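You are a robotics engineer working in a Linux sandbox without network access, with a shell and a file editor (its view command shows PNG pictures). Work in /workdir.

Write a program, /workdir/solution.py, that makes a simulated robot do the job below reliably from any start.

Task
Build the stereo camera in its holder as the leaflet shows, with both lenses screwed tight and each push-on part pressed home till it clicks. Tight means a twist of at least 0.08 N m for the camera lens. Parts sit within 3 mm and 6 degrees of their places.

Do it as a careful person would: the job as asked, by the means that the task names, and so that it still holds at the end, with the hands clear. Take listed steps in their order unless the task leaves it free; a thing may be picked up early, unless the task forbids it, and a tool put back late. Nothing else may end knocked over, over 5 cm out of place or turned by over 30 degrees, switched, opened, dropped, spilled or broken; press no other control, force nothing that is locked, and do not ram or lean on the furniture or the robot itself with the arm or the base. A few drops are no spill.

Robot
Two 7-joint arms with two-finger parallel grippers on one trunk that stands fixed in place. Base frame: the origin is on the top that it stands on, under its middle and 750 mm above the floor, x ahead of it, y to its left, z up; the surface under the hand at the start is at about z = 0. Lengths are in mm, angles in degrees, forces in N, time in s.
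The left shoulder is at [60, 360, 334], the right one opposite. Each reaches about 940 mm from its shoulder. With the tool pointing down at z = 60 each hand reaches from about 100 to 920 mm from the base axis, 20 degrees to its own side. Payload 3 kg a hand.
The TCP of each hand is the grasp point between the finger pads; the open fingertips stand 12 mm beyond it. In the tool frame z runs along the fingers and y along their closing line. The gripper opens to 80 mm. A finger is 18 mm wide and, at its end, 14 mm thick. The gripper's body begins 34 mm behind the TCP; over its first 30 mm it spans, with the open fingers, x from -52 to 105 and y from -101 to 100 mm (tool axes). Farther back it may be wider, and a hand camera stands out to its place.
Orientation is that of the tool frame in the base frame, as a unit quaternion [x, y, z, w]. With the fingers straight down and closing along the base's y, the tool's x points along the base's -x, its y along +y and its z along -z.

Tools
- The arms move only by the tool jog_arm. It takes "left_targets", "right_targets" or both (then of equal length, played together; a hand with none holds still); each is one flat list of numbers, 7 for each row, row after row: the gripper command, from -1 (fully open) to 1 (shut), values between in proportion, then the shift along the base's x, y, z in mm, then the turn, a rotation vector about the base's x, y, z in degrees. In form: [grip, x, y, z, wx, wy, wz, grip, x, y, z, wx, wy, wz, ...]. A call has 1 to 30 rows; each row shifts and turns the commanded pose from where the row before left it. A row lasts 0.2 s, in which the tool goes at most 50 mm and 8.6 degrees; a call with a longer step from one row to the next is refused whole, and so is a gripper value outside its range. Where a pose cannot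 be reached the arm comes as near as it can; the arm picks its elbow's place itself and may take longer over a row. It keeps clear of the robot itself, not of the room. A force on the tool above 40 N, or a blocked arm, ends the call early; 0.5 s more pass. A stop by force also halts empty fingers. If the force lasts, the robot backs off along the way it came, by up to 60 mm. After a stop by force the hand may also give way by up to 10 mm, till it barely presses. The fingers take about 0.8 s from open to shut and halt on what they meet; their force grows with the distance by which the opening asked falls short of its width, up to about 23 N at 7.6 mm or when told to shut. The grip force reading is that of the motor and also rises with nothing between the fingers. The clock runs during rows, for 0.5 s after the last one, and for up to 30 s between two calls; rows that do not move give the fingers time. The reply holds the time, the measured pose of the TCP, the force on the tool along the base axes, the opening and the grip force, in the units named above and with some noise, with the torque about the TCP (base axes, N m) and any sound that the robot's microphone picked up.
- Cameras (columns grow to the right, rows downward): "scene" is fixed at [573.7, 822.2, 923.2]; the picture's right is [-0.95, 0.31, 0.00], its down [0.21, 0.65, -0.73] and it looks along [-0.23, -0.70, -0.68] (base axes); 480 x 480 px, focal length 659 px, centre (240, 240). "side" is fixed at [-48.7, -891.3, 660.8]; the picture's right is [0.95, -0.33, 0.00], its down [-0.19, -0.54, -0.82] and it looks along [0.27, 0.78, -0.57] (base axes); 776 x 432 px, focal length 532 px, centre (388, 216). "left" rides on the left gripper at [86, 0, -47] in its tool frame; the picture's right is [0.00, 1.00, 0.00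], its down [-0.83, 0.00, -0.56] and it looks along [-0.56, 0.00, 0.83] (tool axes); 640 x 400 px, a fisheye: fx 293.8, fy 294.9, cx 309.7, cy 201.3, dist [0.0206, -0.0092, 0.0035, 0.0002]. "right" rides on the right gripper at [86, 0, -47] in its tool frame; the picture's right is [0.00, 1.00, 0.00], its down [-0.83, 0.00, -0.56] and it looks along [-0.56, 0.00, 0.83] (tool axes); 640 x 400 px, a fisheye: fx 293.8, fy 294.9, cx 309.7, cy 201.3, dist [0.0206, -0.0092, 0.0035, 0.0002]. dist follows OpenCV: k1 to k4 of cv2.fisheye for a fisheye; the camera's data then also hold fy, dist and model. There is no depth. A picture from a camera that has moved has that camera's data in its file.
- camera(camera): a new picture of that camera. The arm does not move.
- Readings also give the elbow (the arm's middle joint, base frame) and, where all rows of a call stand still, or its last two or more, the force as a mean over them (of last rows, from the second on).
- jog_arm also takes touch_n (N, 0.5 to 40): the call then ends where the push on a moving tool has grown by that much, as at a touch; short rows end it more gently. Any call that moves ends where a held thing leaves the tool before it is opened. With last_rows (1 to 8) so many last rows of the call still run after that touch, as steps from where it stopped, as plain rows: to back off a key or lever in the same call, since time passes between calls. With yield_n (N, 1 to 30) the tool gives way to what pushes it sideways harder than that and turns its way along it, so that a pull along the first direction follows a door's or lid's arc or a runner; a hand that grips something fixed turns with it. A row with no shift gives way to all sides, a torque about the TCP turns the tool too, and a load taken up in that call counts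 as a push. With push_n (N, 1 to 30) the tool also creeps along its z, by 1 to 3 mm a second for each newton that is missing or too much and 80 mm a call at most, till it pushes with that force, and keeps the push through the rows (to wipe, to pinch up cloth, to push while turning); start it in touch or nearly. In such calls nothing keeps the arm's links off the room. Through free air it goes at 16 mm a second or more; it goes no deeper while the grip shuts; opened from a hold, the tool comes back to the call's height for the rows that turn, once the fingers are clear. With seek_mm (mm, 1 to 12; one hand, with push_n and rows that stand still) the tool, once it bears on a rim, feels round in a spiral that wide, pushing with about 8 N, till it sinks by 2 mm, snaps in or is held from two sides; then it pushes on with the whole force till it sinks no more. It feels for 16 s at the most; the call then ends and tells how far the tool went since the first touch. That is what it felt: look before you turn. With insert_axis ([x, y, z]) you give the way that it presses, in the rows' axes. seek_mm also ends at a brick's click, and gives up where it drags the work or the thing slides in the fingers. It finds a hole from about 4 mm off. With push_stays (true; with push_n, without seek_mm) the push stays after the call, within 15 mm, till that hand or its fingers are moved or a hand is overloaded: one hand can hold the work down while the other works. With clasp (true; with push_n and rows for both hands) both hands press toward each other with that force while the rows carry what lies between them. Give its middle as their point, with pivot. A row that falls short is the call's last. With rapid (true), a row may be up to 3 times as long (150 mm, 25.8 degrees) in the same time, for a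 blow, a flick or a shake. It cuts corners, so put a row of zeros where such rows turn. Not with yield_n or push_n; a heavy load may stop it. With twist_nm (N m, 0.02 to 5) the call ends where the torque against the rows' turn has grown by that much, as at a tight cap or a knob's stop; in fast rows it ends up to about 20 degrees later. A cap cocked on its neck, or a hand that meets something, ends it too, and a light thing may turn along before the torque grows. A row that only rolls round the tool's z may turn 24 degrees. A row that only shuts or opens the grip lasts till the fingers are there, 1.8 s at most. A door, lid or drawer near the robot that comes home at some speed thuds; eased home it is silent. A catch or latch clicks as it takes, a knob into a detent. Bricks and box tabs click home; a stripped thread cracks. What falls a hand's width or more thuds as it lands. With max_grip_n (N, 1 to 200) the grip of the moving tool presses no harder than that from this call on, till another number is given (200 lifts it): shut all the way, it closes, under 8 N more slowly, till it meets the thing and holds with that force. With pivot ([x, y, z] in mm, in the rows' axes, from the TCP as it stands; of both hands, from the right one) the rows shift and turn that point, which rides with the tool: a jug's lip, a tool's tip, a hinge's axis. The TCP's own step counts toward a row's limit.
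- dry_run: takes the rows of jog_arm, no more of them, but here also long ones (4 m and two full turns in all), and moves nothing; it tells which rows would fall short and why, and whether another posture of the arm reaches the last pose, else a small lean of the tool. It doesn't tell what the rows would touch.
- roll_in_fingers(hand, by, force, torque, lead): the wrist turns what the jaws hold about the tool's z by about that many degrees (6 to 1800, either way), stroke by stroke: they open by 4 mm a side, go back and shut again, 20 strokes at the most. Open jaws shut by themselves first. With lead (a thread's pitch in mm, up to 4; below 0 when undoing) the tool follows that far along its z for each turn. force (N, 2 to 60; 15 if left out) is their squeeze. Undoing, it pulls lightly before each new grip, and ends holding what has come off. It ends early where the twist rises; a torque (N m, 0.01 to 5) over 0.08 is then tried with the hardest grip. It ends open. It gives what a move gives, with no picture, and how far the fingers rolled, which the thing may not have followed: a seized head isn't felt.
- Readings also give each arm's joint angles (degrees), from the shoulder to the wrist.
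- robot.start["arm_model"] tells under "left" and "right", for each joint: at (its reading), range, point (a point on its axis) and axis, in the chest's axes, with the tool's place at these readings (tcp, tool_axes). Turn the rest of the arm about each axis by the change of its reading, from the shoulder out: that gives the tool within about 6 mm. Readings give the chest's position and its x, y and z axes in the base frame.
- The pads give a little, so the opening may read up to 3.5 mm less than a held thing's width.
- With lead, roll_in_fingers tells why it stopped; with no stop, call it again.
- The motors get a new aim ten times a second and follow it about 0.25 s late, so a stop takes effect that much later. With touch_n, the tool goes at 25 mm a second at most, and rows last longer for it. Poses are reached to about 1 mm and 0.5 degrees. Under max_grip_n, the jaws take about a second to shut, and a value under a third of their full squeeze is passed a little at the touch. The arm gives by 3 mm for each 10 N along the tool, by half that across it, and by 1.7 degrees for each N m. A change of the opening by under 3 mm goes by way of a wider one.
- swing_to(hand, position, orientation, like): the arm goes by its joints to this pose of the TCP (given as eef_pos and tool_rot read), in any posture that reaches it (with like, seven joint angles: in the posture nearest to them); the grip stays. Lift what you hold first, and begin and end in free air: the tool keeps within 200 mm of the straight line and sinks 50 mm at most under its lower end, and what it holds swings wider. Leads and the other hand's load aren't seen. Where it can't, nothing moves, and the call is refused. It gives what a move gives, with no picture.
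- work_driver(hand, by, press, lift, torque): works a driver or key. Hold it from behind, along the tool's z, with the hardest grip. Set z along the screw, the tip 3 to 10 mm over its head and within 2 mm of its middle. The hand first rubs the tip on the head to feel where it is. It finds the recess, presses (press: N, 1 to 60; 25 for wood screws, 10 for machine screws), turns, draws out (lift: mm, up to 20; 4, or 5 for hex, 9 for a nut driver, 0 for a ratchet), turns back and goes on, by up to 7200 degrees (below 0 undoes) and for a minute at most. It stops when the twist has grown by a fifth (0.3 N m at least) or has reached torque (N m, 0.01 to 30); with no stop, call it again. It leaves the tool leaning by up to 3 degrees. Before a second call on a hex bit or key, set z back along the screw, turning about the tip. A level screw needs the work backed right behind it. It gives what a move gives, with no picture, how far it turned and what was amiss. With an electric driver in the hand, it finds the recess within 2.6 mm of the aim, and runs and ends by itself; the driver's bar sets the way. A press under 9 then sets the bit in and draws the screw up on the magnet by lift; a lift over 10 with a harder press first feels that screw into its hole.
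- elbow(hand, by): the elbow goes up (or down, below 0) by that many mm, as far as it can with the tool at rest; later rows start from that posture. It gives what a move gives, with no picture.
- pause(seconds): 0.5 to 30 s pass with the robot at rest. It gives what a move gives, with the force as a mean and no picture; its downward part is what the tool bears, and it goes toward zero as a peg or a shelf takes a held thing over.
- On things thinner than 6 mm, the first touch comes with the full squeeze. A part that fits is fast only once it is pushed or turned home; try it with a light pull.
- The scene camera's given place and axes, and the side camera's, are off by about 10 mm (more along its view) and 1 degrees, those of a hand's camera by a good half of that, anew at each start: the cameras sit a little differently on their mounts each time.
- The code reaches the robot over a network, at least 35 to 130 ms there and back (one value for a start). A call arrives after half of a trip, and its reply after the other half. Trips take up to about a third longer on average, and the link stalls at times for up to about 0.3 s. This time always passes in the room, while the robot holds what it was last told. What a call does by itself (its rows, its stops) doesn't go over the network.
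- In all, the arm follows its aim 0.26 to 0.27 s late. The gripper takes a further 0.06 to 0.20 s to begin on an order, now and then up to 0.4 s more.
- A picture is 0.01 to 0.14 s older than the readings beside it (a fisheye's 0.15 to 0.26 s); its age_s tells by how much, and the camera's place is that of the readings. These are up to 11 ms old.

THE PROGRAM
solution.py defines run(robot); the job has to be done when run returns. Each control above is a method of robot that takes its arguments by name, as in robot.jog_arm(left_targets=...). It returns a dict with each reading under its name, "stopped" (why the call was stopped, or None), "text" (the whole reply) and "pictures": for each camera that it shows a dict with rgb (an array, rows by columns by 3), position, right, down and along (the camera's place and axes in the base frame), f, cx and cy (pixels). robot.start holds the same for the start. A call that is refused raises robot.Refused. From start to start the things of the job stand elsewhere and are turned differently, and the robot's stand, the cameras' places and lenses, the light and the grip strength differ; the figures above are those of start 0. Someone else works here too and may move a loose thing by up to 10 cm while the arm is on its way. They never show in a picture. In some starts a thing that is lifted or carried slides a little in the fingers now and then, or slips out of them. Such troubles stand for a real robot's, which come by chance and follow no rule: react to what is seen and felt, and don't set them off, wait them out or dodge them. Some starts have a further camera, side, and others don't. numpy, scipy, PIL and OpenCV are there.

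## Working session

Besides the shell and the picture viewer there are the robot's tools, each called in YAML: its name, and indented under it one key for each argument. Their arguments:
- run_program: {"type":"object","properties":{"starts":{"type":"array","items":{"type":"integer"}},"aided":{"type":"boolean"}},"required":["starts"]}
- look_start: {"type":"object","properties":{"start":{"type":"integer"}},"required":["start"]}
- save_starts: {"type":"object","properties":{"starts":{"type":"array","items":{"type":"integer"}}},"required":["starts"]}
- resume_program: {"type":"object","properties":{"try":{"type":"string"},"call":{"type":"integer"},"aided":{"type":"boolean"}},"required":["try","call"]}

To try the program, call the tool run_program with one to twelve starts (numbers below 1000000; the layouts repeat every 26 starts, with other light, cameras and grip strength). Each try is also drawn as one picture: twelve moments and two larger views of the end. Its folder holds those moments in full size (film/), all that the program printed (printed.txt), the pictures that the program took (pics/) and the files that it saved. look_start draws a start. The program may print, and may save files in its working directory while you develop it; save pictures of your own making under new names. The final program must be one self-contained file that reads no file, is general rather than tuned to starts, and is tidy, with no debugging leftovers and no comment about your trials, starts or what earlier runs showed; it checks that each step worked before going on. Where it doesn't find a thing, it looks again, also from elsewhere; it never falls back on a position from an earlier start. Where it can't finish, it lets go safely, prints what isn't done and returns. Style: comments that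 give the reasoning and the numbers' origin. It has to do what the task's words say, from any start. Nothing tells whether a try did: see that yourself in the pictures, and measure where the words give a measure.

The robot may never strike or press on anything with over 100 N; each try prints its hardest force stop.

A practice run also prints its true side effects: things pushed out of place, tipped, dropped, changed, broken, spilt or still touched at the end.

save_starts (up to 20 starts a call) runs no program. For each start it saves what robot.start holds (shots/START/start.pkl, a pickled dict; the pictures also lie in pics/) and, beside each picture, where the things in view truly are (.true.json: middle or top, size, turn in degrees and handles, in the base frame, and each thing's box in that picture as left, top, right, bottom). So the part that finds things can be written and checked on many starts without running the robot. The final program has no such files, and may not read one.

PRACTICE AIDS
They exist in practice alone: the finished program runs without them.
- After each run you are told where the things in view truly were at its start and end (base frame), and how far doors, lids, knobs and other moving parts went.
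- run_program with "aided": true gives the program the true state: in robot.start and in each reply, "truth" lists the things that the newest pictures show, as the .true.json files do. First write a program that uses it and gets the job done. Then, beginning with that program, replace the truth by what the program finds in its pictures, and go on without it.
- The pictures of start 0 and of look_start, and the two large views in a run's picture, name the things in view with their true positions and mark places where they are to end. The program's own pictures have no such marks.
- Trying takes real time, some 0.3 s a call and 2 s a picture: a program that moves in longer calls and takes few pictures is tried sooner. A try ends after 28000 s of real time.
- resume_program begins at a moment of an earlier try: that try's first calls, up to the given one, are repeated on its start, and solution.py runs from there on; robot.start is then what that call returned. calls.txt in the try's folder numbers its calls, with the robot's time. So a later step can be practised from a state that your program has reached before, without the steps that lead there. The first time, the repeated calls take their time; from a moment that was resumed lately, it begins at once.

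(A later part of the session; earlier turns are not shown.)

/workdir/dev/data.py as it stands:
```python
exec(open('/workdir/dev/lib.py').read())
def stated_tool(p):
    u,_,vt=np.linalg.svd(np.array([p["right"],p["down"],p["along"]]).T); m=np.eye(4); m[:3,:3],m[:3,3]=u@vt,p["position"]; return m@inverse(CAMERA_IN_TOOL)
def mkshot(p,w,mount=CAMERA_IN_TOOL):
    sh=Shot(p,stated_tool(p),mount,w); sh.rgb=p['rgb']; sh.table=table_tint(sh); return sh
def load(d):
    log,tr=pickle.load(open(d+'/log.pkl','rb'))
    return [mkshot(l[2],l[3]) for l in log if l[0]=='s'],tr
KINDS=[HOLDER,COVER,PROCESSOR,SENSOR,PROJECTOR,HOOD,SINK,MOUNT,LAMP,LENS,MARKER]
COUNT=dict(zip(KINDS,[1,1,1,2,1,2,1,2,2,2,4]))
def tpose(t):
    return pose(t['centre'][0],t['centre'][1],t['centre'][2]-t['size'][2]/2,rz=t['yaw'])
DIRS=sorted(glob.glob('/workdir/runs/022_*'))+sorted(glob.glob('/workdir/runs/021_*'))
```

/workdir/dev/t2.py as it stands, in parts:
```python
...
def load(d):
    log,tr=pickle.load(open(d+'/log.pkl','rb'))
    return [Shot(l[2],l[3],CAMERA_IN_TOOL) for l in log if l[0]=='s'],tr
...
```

run_program:
  starts: [234,235,236,237,238,239,240,241,242,243,244,245]

```text
start 234: the program ran to its end; ended at 1108 s after 659 calls; force stops 0; side effects: none; picture: runs/035_start234/film.png
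truly, at the start (base frame, mm): heat sink middle [93.0, 113.0, 7.0], turned -83.0 degrees; image sensor middle [318.0, 108.0, 6.0], turned -102.0 degrees; lens mount middle [416.0, 123.0, 9.0], turned -89.0 degrees; image sensor middle [342.0, 186.0, 6.0], turned -89.0 degrees; lens mount middle [434.0, 181.0, 9.0], turned -98.0 degrees; tracking marker middle [430.0, -411.0, 25.0], turned -97.0 degrees; tracking marker middle [426.0, -447.0, 25.0], turned -97.0 degrees; tracking marker middle [422.0, -483.0, 25.0], turned -97.0 degrees; tracking marker middle [418.0, -519.0, 25.0], turned -97.0 degrees; processor module middle [226.0, 110.0, 10.0], turned -108.0 degrees; pattern projector middle [142.0, 258.0, 17.0], turned -117.0 degrees; camera lens middle [444.0, -297.0, 29.0], turned -97.0 degrees; camera lens middle [437.0, -357.0, 29.0], turned -97.0 degrees; camera cover middle [411.0, -52.0, 22.0], turned -95.0 degrees; lens hood middle [300.0, -329.0, 15.0], turned -84.0 degrees; work lamp middle [327.0, -252.0, 9.0], turned -98.0 degrees
truly, at the end (base frame, mm): heat sink middle [250.0, -109.0, 39.0], turned -39.0 degrees; lens mount middle [250.0, -184.0, 40.0], turned -88.0 degrees; image sensor middle [250.0, -184.0, 26.0], turned -90.0 degrees; lens mount middle [250.0, -35.0, 40.0], turned -89.0 degrees; tracking marker middle [266.0, -230.0, 65.0], turned 143.0 degrees; tracking marker middle [234.0, 12.0, 65.0], turned 52.0 degrees; tracking marker middle [267.0, 11.0, 65.0], turned -128.0 degrees; tracking marker middle [233.0, -230.0, 65.0], turned 38.0 degrees; pattern projector middle [250.0, -109.0, 49.0], turned -103.0 degrees; camera lens middle [250.0, -184.0, 61.0], turned -140.0 degrees; camera lens middle [250.0, -35.0, 61.0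], turned -67.0 degrees; camera cover middle [250.0, -109.0, 42.0], turned -90.0 degrees; lens hood middle [250.0, -184.0, 71.0], turned -85.0 degrees; work lamp middle [250.0, -142.0, 65.0], turned -173.0 degrees; lens hood middle [250.0, -34.0, 71.0], turned -22.0 degrees; work lamp middle [250.0, -77.0, 65.0], turned -37.0 degrees
The stereo camera is built.

start 235: the program ran to its end; ended at 1202 s after 682 calls; force stops 0; side effects: none; picture: runs/035_start235/film.png
truly, at the start (base frame, mm): heat sink middle [135.0, 547.0, 7.0], turned -96.0 degrees; image sensor middle [259.0, 432.0, 6.0], turned -91.0 degrees; lens mount middle [372.0, 424.0, 9.0], turned -93.0 degrees; image sensor middle [325.0, 544.0, 6.0], turned -84.0 degrees; lens mount middle [355.0, 482.0, 9.0], turned -83.0 degrees; tracking marker middle [422.0, -100.0, 25.0], turned -90.0 degrees; tracking marker middle [422.0, -136.0, 25.0], turned -90.0 degrees; tracking marker middle [422.0, -172.0, 25.0], turned -90.0 degrees; tracking marker middle [422.0, -208.0, 25.0], turned -90.0 degrees; processor module middle [181.0, 400.0, 10.0], turned -126.0 degrees; pattern projector middle [233.0, 587.0, 17.0], turned -67.0 degrees; camera lens middle [422.0, 15.0, 29.0], turned -90.0 degrees; camera lens middle [422.0, -45.0, 29.0], turned -90.0 degrees; camera cover middle [350.0, 237.0, 22.0], turned -91.0 degrees; lens hood middle [157.0, 53.0, 15.0], turned -87.0 degrees; work lamp middle [154.0, -29.0, 9.0], turned -86.0 degrees
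truly, at the end (base frame, mm): heat sink middle [250.0, 190.0, 39.0], turned 145.0 degrees; image sensor middle [251.0, 265.0, 26.0], turned -90.0 degrees; lens mount middle [250.0, 115.0, 40.0], turned -89.0 degrees; image sensor middle [250.0, 114.0, 26.0], turned -90.0 degrees; lens mount middle [250.0, 265.0, 40.0], turned -91.0 degrees; tracking marker middle [233.0, 311.0, 65.0], turned -60.0 degrees; tracking marker middle [233.0, 69.0, 65.0], turned -120.0 degrees; tracking marker middle [267.0, 69.0, 65.0], turned -60.0 degrees; tracking marker middle [267.0, 311.0, 65.0], turned -119.0 degrees; processor module middle [250.0, 190.0, 30.0], turned -90.0 degrees; pattern projector middle [250.0, 190.0, 49.0], turned -173.0 degrees; camera lens middle [250.0, 265.0, 61.0], turned -31.0 degrees; camera lens middle [250.0, 115.0, 61.0], turned -60.0 degrees; camera cover middle [250.0, 190.0, 42.0], turned -90.0 degrees; lens hood middle [250.0, 115.0, 71.0], turned -57.0 degrees; work lamp middle [250.0, 158.0, 65.0], turned -40.0 degrees
The stereo camera is built.

start 236: the program ran to its end; ended at 1112 s after 640 calls; force stops 0; side effects: none; picture: runs/035_start236/film.png
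truly, at the start (base frame, mm): heat sink middle [283.0, 266.0, 7.0], turned -114.0 degrees; image sensor middle [212.0, 137.0, 6.0], turned -59.0 degrees; lens mount middle [377.0, 152.0, 9.0], turned -92.0 degrees; image sensor middle [283.0, 168.0, 6.0], turned -98.0 degrees; lens mount middle [353.0, 263.0, 9.0], turned -66.0 degrees; tracking marker middle [405.0, -383.0, 25.0], turned -94.0 degrees; tracking marker middle [403.0, -419.0, 25.0], turned -94.0 degrees; tracking marker middle [400.0, -455.0, 25.0], turned -94.0 degrees; tracking marker middle [397.0, -491.0, 25.0], turned -94.0 degrees; processor module middle [99.0, 100.0, 10.0], turned -60.0 degrees; pattern projector middle [160.0, 245.0, 17.0], turned -117.0 degrees; camera lens middle [414.0, -269.0, 29.0], turned -94.0 degrees; camera lens middle [409.0, -329.0, 29.0], turned -94.0 degrees; camera cover middle [353.0, -52.0, 22.0], turned -82.0 degrees; lens hood middle [270.0, -341.0, 15.0], turned -70.0 degrees; work lamp middle [346.0, -288.0, 9.0], turned -69.0 degrees
truly, at the end (base frame, mm): heat sink middle [250.0, -109.0, 39.0], turned -100.0 degrees; image sensor middle [250.0, -35.0, 26.0], turned -90.0 degrees; lens mount middle [251.0, -185.0, 40.0], turned -89.0 degrees; image sensor middle [250.0, -185.0, 26.0], turned -90.0 degrees; lens mount middle [250.0, -35.0, 40.0], turned -90.0 degrees; tracking marker middle [233.0, -232.0, 65.0], turned -124.0 degrees; tracking marker middle [267.0, 11.0, 65.0], turned -34.0 degrees; tracking marker middle [233.0, 11.0, 65.0], turned 70.0 degrees; tracking marker middle [267.0, -230.0, 65.0], turned 101.0 degrees; processor module middle [250.0, -110.0, 30.0], turned -90.0 degrees; pattern projector middle [250.0, -110.0,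 49.0], turned -102.0 degrees; camera lens middle [251.0, -185.0, 61.0], turned -109.0 degrees; camera lens middle [250.0, -35.0, 61.0], turned -64.0 degrees; camera cover middle [250.0, -110.0, 42.0], turned -90.0 degrees; lens hood middle [250.0, -185.0, 71.0], turned -100.0 degrees; work lamp middle [250.0, -142.0, 66.0], turned -98.0 degrees
The stereo camera is built.

start 237: the program ran to its end; ended at 424 s after 229 calls; force stops 0; side effects: none; picture: runs/035_start237/film.png
truly, at the start (base frame, mm): heat sink middle [140.0, 227.0, 7.0], turned -69.0 degrees; image sensor middle [251.0, 126.0, 6.0], turned -114.0 degrees; lens mount middle [365.0, 120.0, 9.0], turned -68.0 degrees; image sensor middle [279.0, 252.0, 6.0], turned -83.0 degrees; lens mount middle [359.0, 219.0, 9.0], turned -118.0 degrees; tracking marker middle [439.0, -335.0, 25.0], turned -90.0 degrees; tracking marker middle [439.0, -371.0, 25.0], turned -90.0 degrees; tracking marker middle [439.0, -407.0, 25.0], turned -90.0 degrees; tracking marker middle [439.0, -443.0, 25.0], turned -90.0 degrees; processor module middle [127.0, 134.0, 10.0], turned -64.0 degrees; pattern projector middle [240.0, 197.0, 17.0], turned -56.0 degrees; camera lens middle [440.0, -220.0, 29.0], turned -90.0 degrees; camera lens middle [440.0, -280.0, 29.0], turned -90.0 degrees; camera cover middle [363.0, -91.0, 22.0], turned -92.0 degrees; lens hood middle [346.0, -293.0, 15.0], turned -68.0 degrees; work lamp middle [112.0, -242.0, 9.0], turned -69.0 degrees
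truly, at the end (base frame, mm): heat sink middle [58.0, 265.0, 7.0], turned -87.0 degrees; image sensor middle [251.0, 126.0, 6.0], turned -114.0 degrees; lens mount middle [365.0, 120.0, 9.0], turned -68.0 degrees; image sensor middle [279.0, 252.0, 6.0], turned -83.0 degrees; lens mount middle [359.0, 219.0, 9.0], turned -118.0 degrees; tracking marker middle [439.0, -335.0, 25.0], turned -90.0 degrees; tracking marker middle [439.0, -371.0, 25.0], turned -90.0 degrees; tracking marker middle [439.0, -407.0, 25.0], turned -90.0 degrees; tracking marker middle [439.0, -443.0, 25.0], turned -90.0 degrees; processor module middle [250.0, -110.0, 30.0], turned -90.0 degrees; pattern projector middle [250.0, -110.0, 49.0], turned -56.0 degrees; camera lens middle [440.0, -220.0, 29.0], turned -90.0 degrees; camera lens middle [440.0, -280.0, 29.0], turned -90.0 degrees; camera cover middle [363.0, -91.0, 22.0], turned -92.0 degrees; lens hood middle [346.0, -293.0, 15.0], turned -68.0 degrees; work lamp middle [112.0, -242.0, 9.0], turned -69.0 degrees
Trouble: the processor module doesn't look seated.
Trouble: the heat sink is no longer where it was.
Trouble: no hand can bring the heat sink to its seat.
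Trouble: no hand can bring the heat sink to its seat.
Trouble: no hand can bring the heat sink to its seat.
Trouble: no hand can bring the heat sink to its seat.
Not done: heat sink (0 of 1 fitted).
Not done: image sensor (0 of 2 fitted).
Not done: lens mount (0 of 2 fitted).
Not done: camera lens (0 of 2 fitted).
Not done: camera cover (0 of 1 fitted).
Not done: work lamp (0 of 2 fitted).
Not done: lens hood (0 of 2 fitted).
Not done: tracking marker (0 of 4 fitted).

start 238: the program ran to its end; ended at 1813 s after 1122 calls; force stops 0; side effects: none; picture: runs/035_start238/film.png
truly, at the start (base frame, mm): heat sink middle [54.0, 102.0, 7.0], turned -93.0 degrees; image sensor middle [258.0, 58.0, 6.0], turned -95.0 degrees; lens mount middle [373.0, 105.0, 9.0], turned -96.0 degrees; image sensor middle [123.0, 172.0, 6.0], turned -120.0 degrees; lens mount middle [347.0, 192.0, 9.0], turned -105.0 degrees; tracking marker middle [324.0, -464.0, 25.0], turned -95.0 degrees; tracking marker middle [321.0, -500.0, 25.0], turned -95.0 degrees; tracking marker middle [318.0, -535.0, 25.0], turned -95.0 degrees; tracking marker middle [314.0, -571.0, 25.0], turned -95.0 degrees; processor module middle [137.0, 82.0, 10.0], turned -111.0 degrees; pattern projector middle [33.0, 211.0, 17.0], turned -66.0 degrees; camera lens middle [334.0, -349.0, 29.0], turned -95.0 degrees; camera lens middle [329.0, -409.0, 29.0], turned -95.0 degrees; camera cover middle [340.0, -129.0, 22.0], turned -75.0 degrees; lens hood middle [237.0, -391.0, 15.0], turned -86.0 degrees; work lamp middle [156.0, -432.0, 9.0], turned -108.0 degrees
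truly, at the end (base frame, mm): lens mount middle [199.0, -85.0, 40.0], turned -88.0 degrees; image sensor middle [200.0, -85.0, 26.0], turned -90.0 degrees; lens mount middle [201.0, -235.0, 40.0], turned -89.0 degrees; tracking marker middle [218.0, -280.0, 65.0], turned -125.0 degrees; tracking marker middle [217.0, -39.0, 65.0], turned 40.0 degrees; tracking marker middle [253.0, -702.0, 7.0], turned 59.0 degrees; tracking marker middle [183.0, -281.0, 65.0], turned 26.0 degrees; processor module middle [200.0, -160.0, 30.0], turned -90.0 degrees; pattern projector middle [200.0, -160.0, 49.0], turned -51.0 degrees; camera lens middle [201.0, -235.0, 61.0], turned -138.0 degrees; camera lens middle [199.0, -85.0, 61.0], turned -17.0 degrees; camera cover middle [200.0, -160.0, 42.0], turned -90.0 degrees; lens hood middle [200.0, -235.0, 71.0], turned 3.0 degrees; work lamp middle [200.0, -128.0, 65.0], turned -152.0 degrees; lens hood middle [200.0, -85.0, 71.0], turned 20.0 degrees; work lamp middle [200.0, -192.0, 65.0], turned 14.0 degrees
Trouble: the lens hood doesn't click.
Trouble: a tracking marker doesn't find its hole.
Trouble: no hand can stand the fallen tracking marker up.
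Trouble: no hand can stand the fallen tracking marker up.
Trouble: no hand can stand the fallen tracking marker up.
Trouble: no hand can stand the fallen tracking marker up.
Not done: tracking marker (3 of 4 fitted).

start 239: the program ran to its end; ended at 1679 s after 966 calls; force stops 0; side effects: none; picture: runs/035_start239/film.png
truly, at the start (base frame, mm): heat sink middle [149.0, 206.0, 7.0], turned -113.0 degrees; image sensor middle [309.0, 119.0, 6.0], turned -101.0 degrees; lens mount middle [402.0, 142.0, 9.0], turned -113.0 degrees; image sensor middle [258.0, 228.0, 6.0], turned -111.0 degrees; lens mount middle [353.0, 217.0, 9.0], turned -97.0 degrees; tracking marker middle [381.0, -450.0, 25.0], turned -85.0 degrees; tracking marker middle [385.0, -485.0, 25.0], turned -85.0 degrees; tracking marker middle [388.0, -521.0, 25.0], turned -85.0 degrees; tracking marker middle [391.0, -557.0, 25.0], turned -85.0 degrees; processor module middle [170.0, 84.0, 10.0], turned -125.0 degrees; pattern projector middle [194.0, 298.0, 17.0], turned -98.0 degrees; camera lens middle [371.0, -335.0, 29.0], turned -85.0 degrees; camera lens middle [377.0, -395.0, 29.0], turned -85.0 degrees; camera cover middle [415.0, -51.0, 22.0], turned -79.0 degrees; lens hood middle [292.0, -336.0, 15.0], turned -110.0 degrees; work lamp middle [134.0, -260.0, 9.0], turned -113.0 degrees
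truly, at the end (base frame, mm): heat sink middle [249.0, -109.0, 39.0], turned -98.0 degrees; image sensor middle [249.0, -184.0, 26.0], turned -90.0 degrees; lens mount middle [249.0, -34.0, 40.0], turned -89.0 degrees; image sensor middle [250.0, -35.0, 26.0], turned -90.0 degrees; lens mount middle [250.0, -185.0, 40.0], turned -89.0 degrees; tracking marker middle [266.0, 11.0, 65.0], turned -25.0 degrees; tracking marker middle [233.0, 11.0, 65.0], turned 80.0 degrees; tracking marker middle [266.0, -230.0, 65.0], turned 81.0 degrees; tracking marker middle [233.0, -231.0, 65.0], turned 35.0 degrees; processor module middle [250.0, -109.0, 30.0], turned 90.0 degrees; pattern projector middle [250.0, -109.0, 49.0], turned 0.0 degrees; camera lens middle [250.0, -185.0, 61.0], turned -98.0 degrees; camera lens middle [249.0, -34.0, 61.0], turned 6.0 degrees; camera cover middle [250.0, -109.0, 42.0], turned -90.0 degrees; lens hood middle [250.0, -184.0, 71.0], turned -140.0 degrees; work lamp middle [250.0, -141.0, 65.0], turned -113.0 degrees
Trouble: the processor module is no longer where it was.
Trouble: the part slipped out of the left hand.
Trouble: the part slipped out of the right hand.
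The stereo camera is built.

start 240: the program ran to its end; ended at 1117 s after 622 calls; force stops 0; side effects: none; picture: runs/035_start240/film.png
truly, at the start (base frame, mm): heat sink middle [232.0, 332.0, 7.0], turned -70.0 degrees; image sensor middle [294.0, 216.0, 6.0], turned -96.0 degrees; lens mount middle [358.0, 232.0, 9.0], turned -80.0 degrees; image sensor middle [296.0, 281.0, 6.0], turned -81.0 degrees; lens mount middle [352.0, 361.0, 9.0], turned -93.0 degrees; tracking marker middle [365.0, -309.0, 25.0], turned -91.0 degrees; tracking marker middle [364.0, -345.0, 25.0], turned -91.0 degrees; tracking marker middle [364.0, -381.0, 25.0], turned -91.0 degrees; tracking marker middle [363.0, -417.0, 25.0], turned -91.0 degrees; processor module middle [225.0, 213.0, 10.0], turned -110.0 degrees; pattern projector middle [238.0, 383.0, 17.0], turned -62.0 degrees; camera lens middle [367.0, -194.0, 29.0], turned -91.0 degrees; camera lens middle [366.0, -254.0, 29.0], turned -91.0 degrees; camera cover middle [353.0, 16.0, 22.0], turned -95.0 degrees; lens hood middle [265.0, -239.0, 15.0], turned -101.0 degrees; work lamp middle [165.0, -233.0, 9.0], turned -57.0 degrees
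truly, at the end (base frame, mm): heat sink middle [249.0, -9.0, 39.0], turned -139.0 degrees; image sensor middle [250.0, -85.0, 26.0], turned -90.0 degrees; lens mount middle [249.0, 65.0, 40.0], turned -88.0 degrees; image sensor middle [250.0, 65.0, 26.0], turned -90.0 degrees; lens mount middle [249.0, -84.0, 40.0], turned -91.0 degrees; tracking marker middle [233.0, 112.0, 65.0], turned -61.0 degrees; tracking marker middle [267.0, 112.0, 65.0], turned -152.0 degrees; tracking marker middle [267.0, -131.0, 65.0], turned -122.0 degrees; tracking marker middle [233.0, -131.0, 65.0], turned 29.0 degrees; processor module middle [250.0, -10.0, 30.0], turned -90.0 degrees; pattern projector middle [250.0, -10.0, 49.0], turned -108.0 degrees; camera lens middle [249.0, -84.0, 61.0], turned -92.0 degrees; camera lens middle [249.0, 65.0, 61.0], turned -90.0 degrees; camera cover middle [250.0, -10.0, 42.0], turned -90.0 degrees; lens hood middle [250.0, -85.0, 71.0], turned -86.0 degrees; work lamp middle [250.0, -42.0, 65.0], turned 32.0 degrees
Trouble: the heat sink is no longer where it was.
The stereo camera is built.

start 241: the program ran to its end; ended at 1090 s after 595 calls; force stops 0; side effects: none; picture: runs/035_start241/film.png
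truly, at the start (base frame, mm): heat sink middle [89.0, 213.0, 7.0], turned -82.0 degrees; image sensor middle [300.0, 213.0, 6.0], turned -106.0 degrees; lens mount middle [368.0, 235.0, 9.0], turned -62.0 degrees; image sensor middle [275.0, 352.0, 6.0], turned -91.0 degrees; lens mount middle [419.0, 338.0, 9.0], turned -62.0 degrees; tracking marker middle [370.0, -305.0, 25.0], turned -90.0 degrees; tracking marker middle [370.0, -341.0, 25.0], turned -90.0 degrees; tracking marker middle [370.0, -377.0, 25.0], turned -90.0 degrees; tracking marker middle [370.0, -413.0, 25.0], turned -90.0 degrees; processor module middle [85.0, 125.0, 10.0], turned -58.0 degrees; pattern projector middle [257.0, 404.0, 17.0], turned -95.0 degrees; camera lens middle [371.0, -190.0, 29.0], turned -90.0 degrees; camera lens middle [371.0, -250.0, 29.0], turned -90.0 degrees; camera cover middle [369.0, 34.0, 22.0], turned -91.0 degrees; lens hood middle [276.0, -257.0, 15.0], turned -107.0 degrees; work lamp middle [89.0, -147.0, 9.0], turned -72.0 degrees
truly, at the end (base frame, mm): heat sink middle [250.0, -9.0, 39.0], turned -52.0 degrees; lens mount middle [249.0, -84.0, 40.0], turned -90.0 degrees; image sensor middle [250.0, -84.0, 26.0], turned -90.0 degrees; lens mount middle [250.0, 66.0, 40.0], turned -89.0 degrees; tracking marker middle [232.0, -131.0, 65.0], turned -120.0 degrees; tracking marker middle [268.0, -131.0, 65.0], turned 135.0 degrees; tracking marker middle [267.0, 112.0, 65.0], turned -60.0 degrees; tracking marker middle [233.0, 111.0, 65.0], turned 90.0 degrees; processor module middle [250.0, -9.0, 30.0], turned -90.0 degrees; pattern projector middle [250.0, -9.0, 49.0], turned -124.0 degrees; camera lens middle [249.0, -84.0, 61.0], turned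 -90.0 degrees; camera lens middle [250.0, 66.0, 61.0], turned -89.0 degrees; camera cover middle [250.0, -9.0, 42.0], turned -90.0 degrees; lens hood middle [249.0, 66.0, 71.0], turned -91.0 degrees; work lamp middle [249.0, 23.0, 66.0], turned -132.0 degrees; lens hood middle [250.0, -84.0, 71.0], turned -55.0 degrees
The stereo camera is built.

start 242: the program ran to its end; ended at 1120 s after 649 calls; force stops 0; side effects: none; picture: runs/035_start242/film.png
truly, at the start (base frame, mm): heat sink middle [158.0, 256.0, 7.0], turned -114.0 degrees; image sensor middle [323.0, 146.0, 6.0], turned -100.0 degrees; lens mount middle [439.0, 165.0, 9.0], turned -94.0 degrees; image sensor middle [333.0, 212.0, 6.0], turned -55.0 degrees; lens mount middle [369.0, 284.0, 9.0], turned -56.0 degrees; tracking marker middle [385.0, -395.0, 25.0], turned -84.0 degrees; tracking marker middle [389.0, -431.0, 25.0], turned -84.0 degrees; tracking marker middle [393.0, -467.0, 25.0], turned -84.0 degrees; tracking marker middle [397.0, -503.0, 25.0], turned -84.0 degrees; processor module middle [85.0, 134.0, 10.0], turned -82.0 degrees; pattern projector middle [77.0, 218.0, 17.0], turned -67.0 degrees; camera lens middle [372.0, -281.0, 29.0], turned -84.0 degrees; camera lens middle [379.0, -341.0, 29.0], turned -84.0 degrees; camera cover middle [418.0, -41.0, 22.0], turned -82.0 degrees; lens hood middle [268.0, -305.0, 15.0], turned -89.0 degrees; work lamp middle [339.0, -161.0, 9.0], turned -103.0 degrees
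truly, at the end (base frame, mm): heat sink middle [250.0, -59.0, 39.0], turned 96.0 degrees; image sensor middle [250.0, 15.0, 26.0], turned -90.0 degrees; lens mount middle [250.0, -135.0, 40.0], turned -90.0 degrees; image sensor middle [250.0, -135.0, 26.0], turned -90.0 degrees; lens mount middle [250.0, 15.0, 40.0], turned -90.0 degrees; tracking marker middle [233.0, -180.0, 65.0], turned -129.0 degrees; tracking marker middle [267.0, -180.0, 65.0], turned -54.0 degrees; tracking marker middle [234.0, 61.0, 65.0], turned 67.0 degrees; tracking marker middle [267.0, 61.0, 65.0], turned 36.0 degrees; processor module middle [250.0, -60.0, 30.0], turned -90.0 degrees; pattern projector middle [250.0, -60.0, 49.0], turned -36.0 degrees; camera lens middle [250.0, -135.0, 61.0], turned -98.0 degrees; camera lens middle [250.0, 15.0, 61.0], turned 7.0 degrees; camera cover middle [250.0, -60.0, 42.0], turned -90.0 degrees; lens hood middle [250.0, -135.0, 71.0], turned -118.0 degrees; work lamp middle [250.0, -92.0, 65.0], turned -58.0 degrees
Trouble: the right arm doesn't reach where it has to go.
The stereo camera is built.

start 243: the program ran to its end; ended at 1175 s after 696 calls; force stops 0; side effects: none; picture: runs/035_start243/film.png
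truly, at the start (base frame, mm): heat sink middle [177.0, 240.0, 7.0], turned -113.0 degrees; image sensor middle [250.0, 115.0, 6.0], turned -87.0 degrees; lens mount middle [374.0, 118.0, 9.0], turned -104.0 degrees; image sensor middle [259.0, 261.0, 6.0], turned -70.0 degrees; lens mount middle [352.0, 185.0, 9.0], turned -91.0 degrees; tracking marker middle [441.0, -387.0, 25.0], turned -86.0 degrees; tracking marker middle [443.0, -423.0, 25.0], turned -86.0 degrees; tracking marker middle [446.0, -459.0, 25.0], turned -86.0 degrees; tracking marker middle [449.0, -495.0, 25.0], turned -86.0 degrees; processor module middle [119.0, 146.0, 10.0], turned -68.0 degrees; pattern projector middle [268.0, 172.0, 17.0], turned -78.0 degrees; camera lens middle [432.0, -273.0, 29.0], turned -86.0 degrees; camera lens middle [436.0, -333.0, 29.0], turned -86.0 degrees; camera cover middle [388.0, -62.0, 22.0], turned -86.0 degrees; lens hood middle [347.0, -252.0, 15.0], turned -98.0 degrees; work lamp middle [177.0, -291.0, 9.0], turned -80.0 degrees
truly, at the end (base frame, mm): heat sink middle [250.0, -110.0, 39.0], turned -113.0 degrees; image sensor middle [251.0, -185.0, 26.0], turned -90.0 degrees; lens mount middle [250.0, -35.0, 40.0], turned -90.0 degrees; image sensor middle [250.0, -35.0, 26.0], turned -89.0 degrees; lens mount middle [251.0, -185.0, 40.0], turned -90.0 degrees; tracking marker middle [233.0, -231.0, 65.0], turned -146.0 degrees; tracking marker middle [267.0, 11.0, 65.0], turned -11.0 degrees; tracking marker middle [268.0, -231.0, 65.0], turned 5.0 degrees; tracking marker middle [233.0, 11.0, 65.0], turned 79.0 degrees; pattern projector middle [250.0, -110.0, 49.0], turned -93.0 degrees; camera lens middle [251.0, -185.0, 61.0],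 turned -115.0 degrees; camera lens middle [250.0, -35.0, 61.0], turned 4.0 degrees; camera cover middle [250.0, -110.0, 42.0], turned -90.0 degrees; lens hood middle [250.0, -185.0, 71.0], turned -113.0 degrees; work lamp middle [250.0, -78.0, 65.0], turned -35.0 degrees; lens hood middle [250.0, -35.0, 71.0], turned -58.0 degrees
The stereo camera is built.

start 244: the program ran to its end; ended at 1754 s after 1001 calls; force stops 0; side effects: none; picture: runs/035_start244/film.png
truly, at the start (base frame, mm): heat sink middle [176.0, 525.0, 7.0], turned -103.0 degrees; image sensor middle [296.0, 443.0, 6.0], turned -110.0 degrees; lens mount middle [365.0, 434.0, 9.0], turned -79.0 degrees; image sensor middle [249.0, 517.0, 6.0], turned -114.0 degrees; lens mount middle [349.0, 527.0, 9.0], turned -83.0 degrees; tracking marker middle [354.0, -145.0, 25.0], turned -92.0 degrees; tracking marker middle [353.0, -181.0, 25.0], turned -92.0 degrees; tracking marker middle [352.0, -217.0, 25.0], turned -92.0 degrees; tracking marker middle [351.0, -253.0, 25.0], turned -92.0 degrees; processor module middle [171.0, 424.0, 10.0], turned -120.0 degrees; pattern projector middle [222.0, 624.0, 17.0], turned -59.0 degrees; camera lens middle [358.0, -30.0, 29.0], turned -92.0 degrees; camera lens middle [356.0, -90.0, 29.0], turned -92.0 degrees; camera cover middle [359.0, 250.0, 22.0], turned -88.0 degrees; lens hood middle [275.0, -30.0, 15.0], turned -103.0 degrees; work lamp middle [73.0, -43.0, 9.0], turned -129.0 degrees
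truly, at the end (base frame, mm): heat sink middle [250.0, 190.0, 39.0], turned 167.0 degrees; image sensor middle [250.0, 265.0, 26.0], turned -89.0 degrees; lens mount middle [250.0, 115.0, 40.0], turned -89.0 degrees; image sensor middle [250.0, 115.0, 26.0], turned -90.0 degrees; lens mount middle [249.0, 265.0, 40.0], turned -88.0 degrees; tracking marker middle [232.0, 311.0, 65.0], turned -77.0 degrees; tracking marker middle [267.0, 311.0, 65.0], turned -138.0 degrees; tracking marker middle [268.0, 69.0, 65.0], turned -92.0 degrees; tracking marker middle [234.0, 69.0, 65.0], turned 47.0 degrees; processor module middle [250.0, 190.0, 30.0], turned -90.0 degrees; pattern projector middle [250.0, 190.0, 49.0], turned -164.0 degrees; camera lens middle [250.0, 115.0, 61.0], turned -60.0 degrees; camera lens middle [249.0, 265.0, 61.0], turned -30.0 degrees; camera cover middle [250.0, 190.0, 42.0], turned -90.0 degrees; lens hood middle [250.0, 115.0, 71.0], turned -156.0 degrees; work lamp middle [250.0, 223.0, 66.0], turned -149.0 degrees
Trouble: the lens hood is no longer where it was.
Trouble: a tracking marker doesn't find its hole.
Trouble: the tracking marker is no longer where it was.
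Trouble: the tracking marker is no longer where it was.
Trouble: no hand can bring the tracking marker to its seat.
Trouble: the tracking marker doesn't look seated.
The stereo camera is built.

start 245: the program ran to its end; ended at 1672 s after 928 calls; force stops 0; side effects: none; picture: runs/035_start245/film.png
truly, at the start (base frame, mm): heat sink middle [80.0, 200.0, 7.0], turned -52.0 degrees; image sensor middle [180.0, 97.0, 6.0], turned -109.0 degrees; lens mount middle [371.0, 127.0, 9.0], turned -82.0 degrees; image sensor middle [297.0, 223.0, 6.0], turned -67.0 degrees; lens mount middle [366.0, 189.0, 9.0], turned -75.0 degrees; tracking marker middle [432.0, -410.0, 25.0], turned -83.0 degrees; tracking marker middle [436.0, -446.0, 25.0], turned -83.0 degrees; tracking marker middle [441.0, -482.0, 25.0], turned -83.0 degrees; tracking marker middle [445.0, -517.0, 25.0], turned -83.0 degrees; processor module middle [209.0, 172.0, 10.0], turned -57.0 degrees; pattern projector middle [276.0, 332.0, 17.0], turned -75.0 degrees; camera lens middle [418.0, -296.0, 29.0], turned -83.0 degrees; camera lens middle [425.0, -356.0, 29.0], turned -83.0 degrees; camera cover middle [354.0, -67.0, 22.0], turned -85.0 degrees; lens hood middle [347.0, -341.0, 15.0], turned -65.0 degrees; work lamp middle [209.0, -319.0, 9.0], turned -76.0 degrees
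truly, at the end (base frame, mm): heat sink middle [250.0, -110.0, 39.0], turned -52.0 degrees; image sensor middle [251.0, -35.0, 26.0], turned 90.0 degrees; lens mount middle [251.0, -185.0, 40.0], turned -90.0 degrees; image sensor middle [251.0, -185.0, 26.0], turned -90.0 degrees; lens mount middle [250.0, -35.0, 40.0], turned -90.0 degrees; tracking marker middle [234.0, -231.0, 65.0], turned -143.0 degrees; tracking marker middle [234.0, 12.0, 65.0], turned 37.0 degrees; tracking marker middle [268.0, -231.0, 65.0], turned 83.0 degrees; tracking marker middle [267.0, 11.0, 65.0], turned 0.0 degrees; processor module middle [250.0, -110.0, 30.0], turned -90.0 degrees; pattern projector middle [250.0, -110.0, 49.0], turned -15.0 degrees; camera lens middle [251.0, -185.0, 61.0], turned -97.0 degrees; camera lens middle [250.0, -35.0, 61.0], turned 8.0 degrees; camera cover middle [250.0, -110.0, 42.0], turned -90.0 degrees; lens hood middle [251.0, -185.0, 71.0], turned 149.0 degrees; work lamp middle [250.0, -142.0, 65.0], turned -1.0 degrees
Trouble: the part slipped out of the left hand.
Trouble: the part slipped out of the left hand.
Trouble: the left arm doesn't reach where it has to go.
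The stereo camera is built.
```

```bash
cd /workdir; cp solution.py dev/final_035.py; ls runs/035_start238 | head; ls runs/035_start238/pics | wc -l; ls runs/035_start238/pics | tail -50 | tr '\n' ' '; sed -n '700,712p' runs/035_start238/calls.txt | cut -c1-260
```

```text
calls.txt
film
film.png
pics
printed.txt
solution.py
276
633_right.json 633_right.png 647_right.json 647_right.png 656_right.json 656_right.png 660_right.json 660_right.png 663_right.json 663_right.png 677_right.json 677_right.png 719_left.json 719_left.png 723_left.json 723_left.png 730_left.json 730_left.png 740_left.json 740_left.png 774_right.json 774_right.png 778_right.json 778_right.png 781_right.json 781_right.png 791_right.json 791_right.png 815_left.json 815_left.png 820_left.json 820_left.png 823_left.json 823_left.png 835_left.json 835_left.png 843_right.json 843_right.png 847_right.json 847_right.png 850_right.json 850_right.png 863_right.json 863_right.png 871_right.json 871_right.png 876_right.json 876_right.png 879_right.json 879_right.png 700 1235.0 s dry_run
701 1235.1 s dry_run
702 1235.2 s dry_run
703 1235.4 s dry_run
704 1235.4 s dry_run
705 1235.5 s dry_run
706 1235.6 s dry_run
707 1235.6 s dry_run
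708 1235.7 s dry_run
709 1235.8 s dry_run
710 1236.0 s dry_run
711 1236.0 s dry_run
712 1236.1 s dry_run
```

View /workdir/runs/035_start237/film.png

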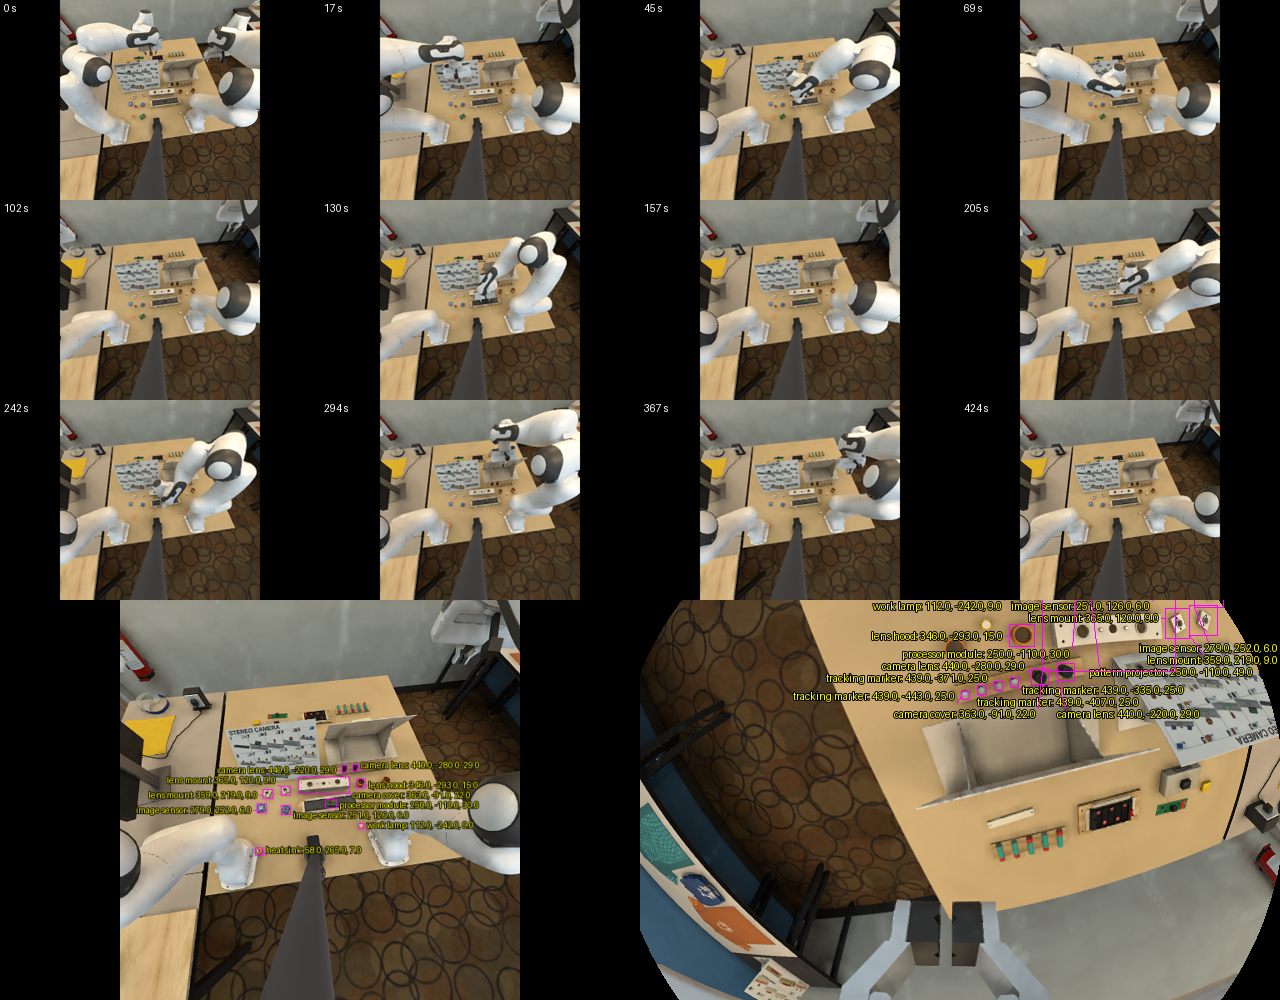

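```bash
cd /workdir; ls runs/035_start237/pics | grep png | tr '\n' ' '; echo; sed -n '95,229p' runs/035_start237/calls.txt | awk '{printf "%s:%s ", $1, $4}'; cat dev/lib.py | head -60; cat dev/scene.py; cat dev/run_x.py
```

```text
000_left.png 000_right.png 000_scene.png 000_side.png 007_left.png 009_left.png 012_left.png 017_right.png 020_right.png 022_right.png 026_right.png 030_right.png 033_right.png 037_right.png 044_left.png 048_left.png 051_left.png 055_left.png 067_right.png 074_right.png 077_right.png 090_right.png 097_left.png 100_left.png 102_left.png 107_right.png 109_right.png 112_right.png 116_right.png 122_left.png 129_right.png 138_right.png 144_right.png 147_right.png 159_right.png 169_right.png 177_left.png 179_left.png 181_left.png 184_right.png 187_right.png 189_right.png 200_left.png 202_left.png 204_left.png 208_right.png 210_right.png 212_right.png 223_left.png 225_left.png 227_left.png 232_right.png 234_right.png 236_right.png 247_left.png 249_left.png 251_left.png 254_right.png 257_right.png 259_right.png 
95:jog_arm 96:dry_run 97:jog_arm 98:jog_arm 99:camera 100:jog_arm 101:jog_arm 102:dry_run 103:jog_arm 104:jog_arm 105:camera 106:jog_arm 107:jog_arm 108:dry_run 109:dry_run 110:dry_run 111:jog_arm 112:jog_arm 113:camera 114:jog_arm 115:jog_arm 116:jog_arm 117:jog_arm 118:camera 119:dry_run 120:jog_arm 121:camera 122:jog_arm 123:jog_arm 124:jog_arm 125:jog_arm 126:jog_arm 127:jog_arm 128:jog_arm 129:jog_arm 130:jog_arm 131:jog_arm 132:camera 133:jog_arm 134:dry_run 135:dry_run 136:dry_run 137:dry_run 138:dry_run 139:jog_arm 140:jog_arm 141:camera 142:jog_arm 143:jog_arm 144:jog_arm 145:jog_arm 146:jog_arm 147:jog_arm 148:camera 149:jog_arm 150:camera 151:jog_arm 152:camera 153:jog_arm 154:jog_arm 155:camera 156:jog_arm 157:camera 158:jog_arm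 159:camera 160:jog_arm 161:dry_run 162:dry_run 163:dry_run 164:dry_run 165:dry_run 166:jog_arm 167:jog_arm 168:jog_arm 169:camera 170:jog_arm 171:camera 172:jog_arm 173:camera 174:jog_arm 175:jog_arm 176:camera 177:jog_arm 178:camera 179:jog_arm 180:camera 181:jog_arm 182:dry_run 183:dry_run 184:dry_run 185:dry_run 186:dry_run 187:jog_arm 188:jog_arm 189:jog_arm 190:camera 191:jog_arm 192:camera 193:jog_arm 194:camera 195:jog_arm 196:swing_to 197:jog_arm 198:camera 199:jog_arm 200:camera 201:jog_arm 202:camera 203:jog_arm 204:dry_run 205:dry_run 206:dry_run 207:dry_run 208:dry_run 209:jog_arm 210:jog_arm 211:jog_arm 212:camera 213:jog_arm 214:camera 215:jog_arm 216:camera 217:jog_arm 218:jog_arm 219:camera 220:jog_arm 221:camera 222:jog_arm 223:camera 224:jog_arm 225:dry_run 226:dry_run 227:dry_run 228:dry_run 229:dry_run import glob, pickle, json, sys, os
for _f in sorted(glob.glob('/workdir/src/[0-8]*.py')):
    exec(compile(open(_f).read(), _f, 'exec'))
say=lambda *a: None
np.set_printoptions(suppress=True, precision=2, linewidth=200)
def grid(ims,cols,f):
    ims=list(ims)
    while len(ims)%cols: ims.append(np.zeros_like(ims[0]))
    cv2.imwrite(f,np.vstack([np.hstack(ims[i:i+cols]) for i in range(0,len(ims),cols)])[:,:,::-1])
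def overlay(s,seen,n=380,label='',pad=12,gamma=.75):
    pts,found,nor,w=s.match(seen,1.5); px=s.shot.pixels(carry(seen,pts))
    if len(px)==0: return np.zeros((n,n,3),np.uint8)
    c=(px.min(0)+px.max(0))/2; size=(px.max(0)-px.min(0)).max()+2*pad; k=n/size
    A=np.array([[-k,0,n/2+k*c[0]],[0,-k,n/2+k*c[1]]])
    im=cv2.warpAffine(s.shot.rgb,A,(n,n),flags=cv2.INTER_CUBIC); im=(255*(im/255.)**gamma).astype(np.uint8)
    for p,f,ww in zip(px,found,w):
        q=A@[*p,1]; ok=ww>0 and np.linalg.norm(p-f)<1
        cv2.circle(im,(int(q[0]*16),int(q[1]*16)),20,(0,255,0) if ok else (255,0,255),-1,cv2.LINE_AA,4)
    cv2.putText(im,label,(3,n-6),0,.45,(255,255,255),1)
    return im
exec(open('/workdir/dev/data.py').read())
class FakeRobot:
    start=pickle.load(open('/workdir/shots/0/start.pkl','rb'))
def scene(d,fresh=False):
    D=pickle.load(open(d+'/scene.pkl','rb')); b=Bench(FakeRobot); shots=[]
    for h,m in zip(b.hands,D['mounts']):
        if not fresh: h.mount[:]=m
    for n,p,tool,w,tab,*more in D['shots']:
        if p['rgb'].ndim<3: p['rgb']=cv2.imdecode(p['rgb'],1)
        sh=Shot(p,tool,b.hands[n=='right'].mount,w); sh.table=tab; sh.rgb=p['rgb']; sh.name=n; sh.more=more; shots.append(sh)
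    return D,b,shots
def recal(b,shots,verbose=True):
    far=[s for s in shots if s.tool[2,3]>250]
    H=finds(far[:6],HOLDER,(PLAN_X>100)&(PLAN_X<520),2)[0][1]; out=[]
    for h in b.hands:
        mine=[min([s for s in far[:6] if s.name==h.name],key=lambda s:apart(s.camera,H))]+[s for s in shots if s.name==h.name and s.tool[2,3]<250]
        P=calibrate_on_holder(mine,H); d=inverse(CAMERA_IN_TOOL)@h.mount; out.append(P)
        if verbose: print('CAL',h.name,len(mine),P[:3,3],'%.2f'%yaw_of(P),d[:3,3],turn_between(np.eye(4),d))
    return out
BYNAME={k.name:k for k in KINDS}
def bench_of(d):
    D=pickle.load(open(d+'/scene.pkl','rb')); b=Bench(FakeRobot)
    b.holder=Thing(HOLDER,D['holder']); b.things=[Thing(BYNAME[n],p) for n,p in D['things']]; b.walls=D['walls']; b.rack=rack_under(b.things)
    return b
def fmt(s): return '%s y%d t%d s%d h%d o%d c%.1f'%(s.hand.name[0],s.hand.polar(s.tool)[3],*s.grasp.hold[:3],s.opening-s.grasp.width,s.cost)
def run(robot):
    global say
    spy=Spy(robot); say=lambda *a: spy.say('   #',*a); b=Bench(spy); L,R=b.hands
    for h in b.hands:
        h.follow([shifted(h.tool,z=380-h.tool[2,3])]); b.park(h)
    print(robot.start['arm_model'])
    def swing(h,tool,like):
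        h.note(spy.swing_to(hand=h.name,position=[float(v) for v in tool[:3,3]],orientation=[float(v) for v in Rotation.from_matrix(tool[:3,:3]).as_quat()],like=like))
    for h in b.hands: swing(h,h.rest,[17*h.side,0,0,70,0,70,0])
    b.walls[:]=0; rel=b.relief()
    def ask(h,tool):
        way=route(h,h.tool,shifted(tool,z=30),rel,hand_points(36))+[tool]
        rows=rows_through(h.tool,way,0,4000.)
        t=robot.dry_run(**{h.name+'_targets':[float(v) for r in rows for v in r]})['text']
        return len(rows),short(t)[:150]
    for h in (L,R):
        for yaw in range(-180,180,15):
            t0=time.time(); print(h.name,yaw,ask(h,tool_down(199,-234,75,yaw)),'%.1f'%(time.time()-t0))
    swing(R,tool_down(60,-700,600,-90),[-90,0,0,70,0,70,0])
    for yaw in range(-210,-60,15): print('side',yaw,ask(L,tool_down(199,-234,75,yaw)))
```

```bash
cd /workdir; python - <<'E'
import cv2,numpy as np
d='runs/035_start237/pics/'
ims=[cv2.imread(d+n) for n in ('169_right.png','179_left.png','181_left.png','129_right.png')]
cv2.imwrite('v/m.png',np.vstack([np.hstack(ims[:2]),np.hstack(ims[2:])]))
E
```

```text
(no output)
```

View /workdir/v/m.png

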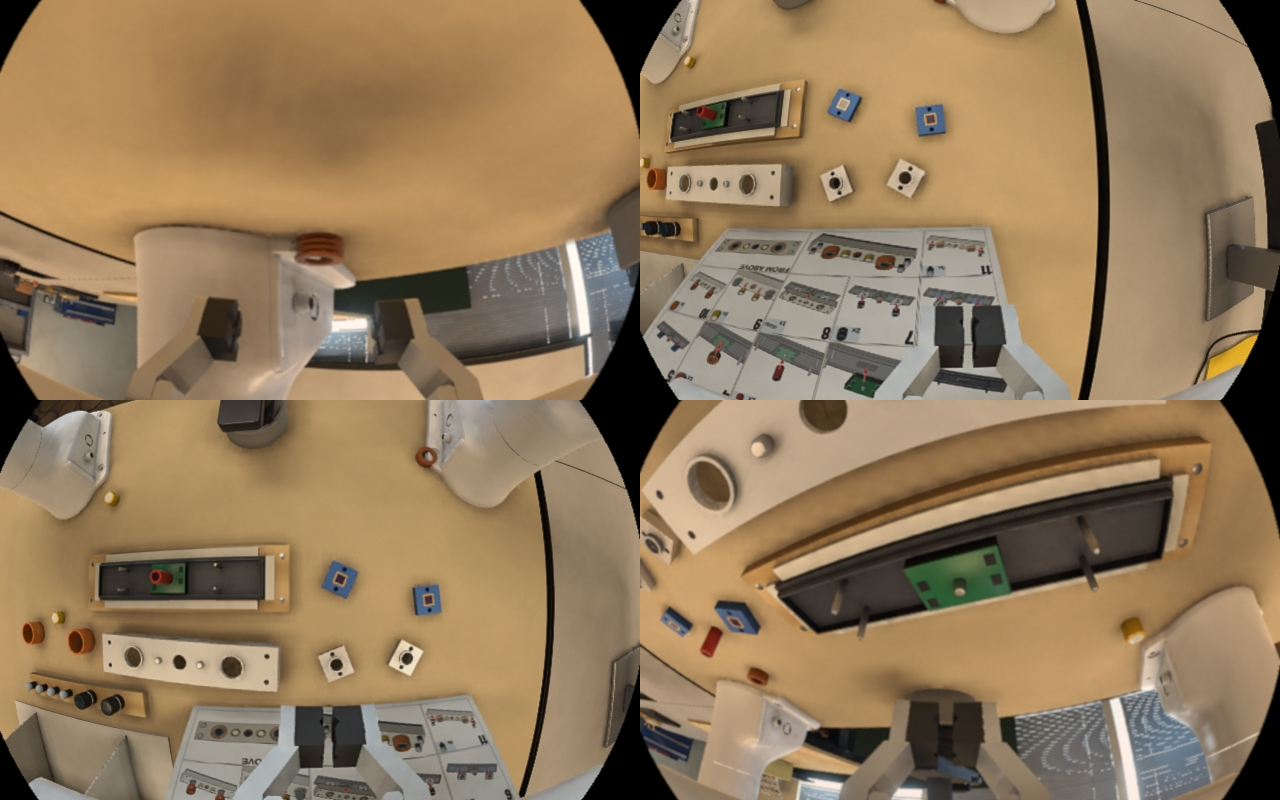

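```bash
cd /workdir; cat > dev/calls.py <<'E'
import sys,os,re
d=sys.argv[1]; a=int(sys.argv[2]); b=int(sys.argv[3])
pics=sorted([f for f in os.listdir(d+'/pics') if f.endswith('.png') and not f.startswith('000')],key=lambda f:int(f.split('_')[0]))
import json
k=0; out=[]; last=None
for l in open(d+'/calls.txt'):
    p=l.split()
    if not p[0].isdigit(): continue
    n=int(p[0]); name=p[3]
    if name=='camera':
        j=json.load(open(d+'/pics/'+pics[k][:-3]+'json')); name='\n%s@%s %s %s'%(n,p[1],pics[k],[int(v) for v in j['position']]); k+=1
    else: name=name[0]
    if a<=n<=b: out.append(name)
print(' '.join(out))
E
python dev/calls.py runs/035_start238 690 1122 | cut -c1-140
```

```text
j d d d d d d d d d d d d d d d d d d d d d d d d d d d d d j 
721@1242.3 774_right.png [292, -487, 126] j j j 
725@1246.4 778_right.png [291, -489, 82] d j 
728@1253.1 781_right.png [173, -117, 154] j j j j j j j j j 
738@1263.2 791_right.png [173, -113, 167] j j s s s s s s s s s s s s s d d d d d j 
760@1298.3 815_left.png [265, 43, 124] j j j j 
765@1303.2 820_left.png [266, 45, 80] d j 
768@1306.7 823_left.png [251, -211, 111] j j j j j j j j j j j 
780@1317.5 835_left.png [252, -212, 124] j j s d d d j 
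788@1334.5 843_right.png [302, -431, 148] j j j 
792@1338.8 847_right.png [301, -432, 102] d j 
795@1345.4 850_right.png [180, -102, 175] j j j j j j j j j j j j 
808@1356.9 863_right.png [179, -99, 187] j j d d d j 
815@1372.7 871_right.png [258, -501, 148] j j j j 
820@1377.8 876_right.png [254, -501, 102] d j 
823@1385.6 879_right.png [243, -76, 174] j j j j j j j j j j j j j j j j j j j j j j j j j j j j j j j j j j j j j j j j j j j j j j j j j j
1005@1574.8 1063_left.png [285, 470, 395] j 
1007@1577.8 1065_left.png [395, 280, 398] j 
1009@1580.0 1067_left.png [286, 89, 397] j j 
1012@1589.7 1070_right.png [283, -471, 397] j 
1014@1592.5 1072_right.png [395, -282, 396] j 
1016@1595.0 1074_right.png [283, -90, 398] d j j 
1020@1604.1 1079_right.png [267, -722, 156] d j 
1023@1607.4 1082_right.png [150, -669, 106] d j 
1026@1611.5 1085_right.png [277, -596, 103] j j s j j j 
1033@1635.2 1092_left.png [283, 471, 397] j 
1035@1638.0 1094_left.png [394, 280, 396] j 
1037@1640.3 1096_left.png [287, 87, 396] j j 
1040@1649.7 1099_right.png [283, -470, 397] j 
1042@1652.5 1101_right.png [395, -281, 397] j 
1044@1654.8 1103_right.png [285, -90, 396] d j j 
1048@1665.3 1107_right.png [264, -723, 161] d j 
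1051@1668.7 1110_right.png [280, -595, 103] d j 
1054@1672.8 1113_right.png [151, -671, 105] j j s s s s s s s s j j j 
1068@1695.3 1128_left.png [286, 469, 395] j 
1070@1698.2 1130_left.png [394, 279, 398] j 
1072@1700.4 1132_left.png [285, 90, 394] j s j 
1076@1711.2 1136_right.png [283, -471, 397] j 
1078@1714.1 1138_right.png [396, -281, 397] j 
1080@1716.5 1140_right.png [283, -93, 395] d j j 
1084@1725.7 1144_right.png [262, -724, 158] d j 
1087@1729.0 1147_right.png [147, -673, 106] d j 
1090@1733.0 1150_right.png [275, -599, 105] j j s j j j 
1097@1757.1 1157_left.png [284, 468, 396] j 
1099@1760.0 1159_left.png [395, 279, 396] j 
1101@1762.2 1161_left.png [286, 90, 398] j j 
1104@1771.6 1165_right.png [285, -472, 397] j 
1106@1774.5 1167_right.png [392, -279, 397] j 
1108@1776.7 1169_right.png [284, -93, 395] d j j 
1112@1786.0 1173_right.png [261, -723, 157] d j 
1115@1789.3 1176_right.png [148, -675, 107] d j 
1118@1793.4 1179_right.png [274, -599, 104] j j s
```

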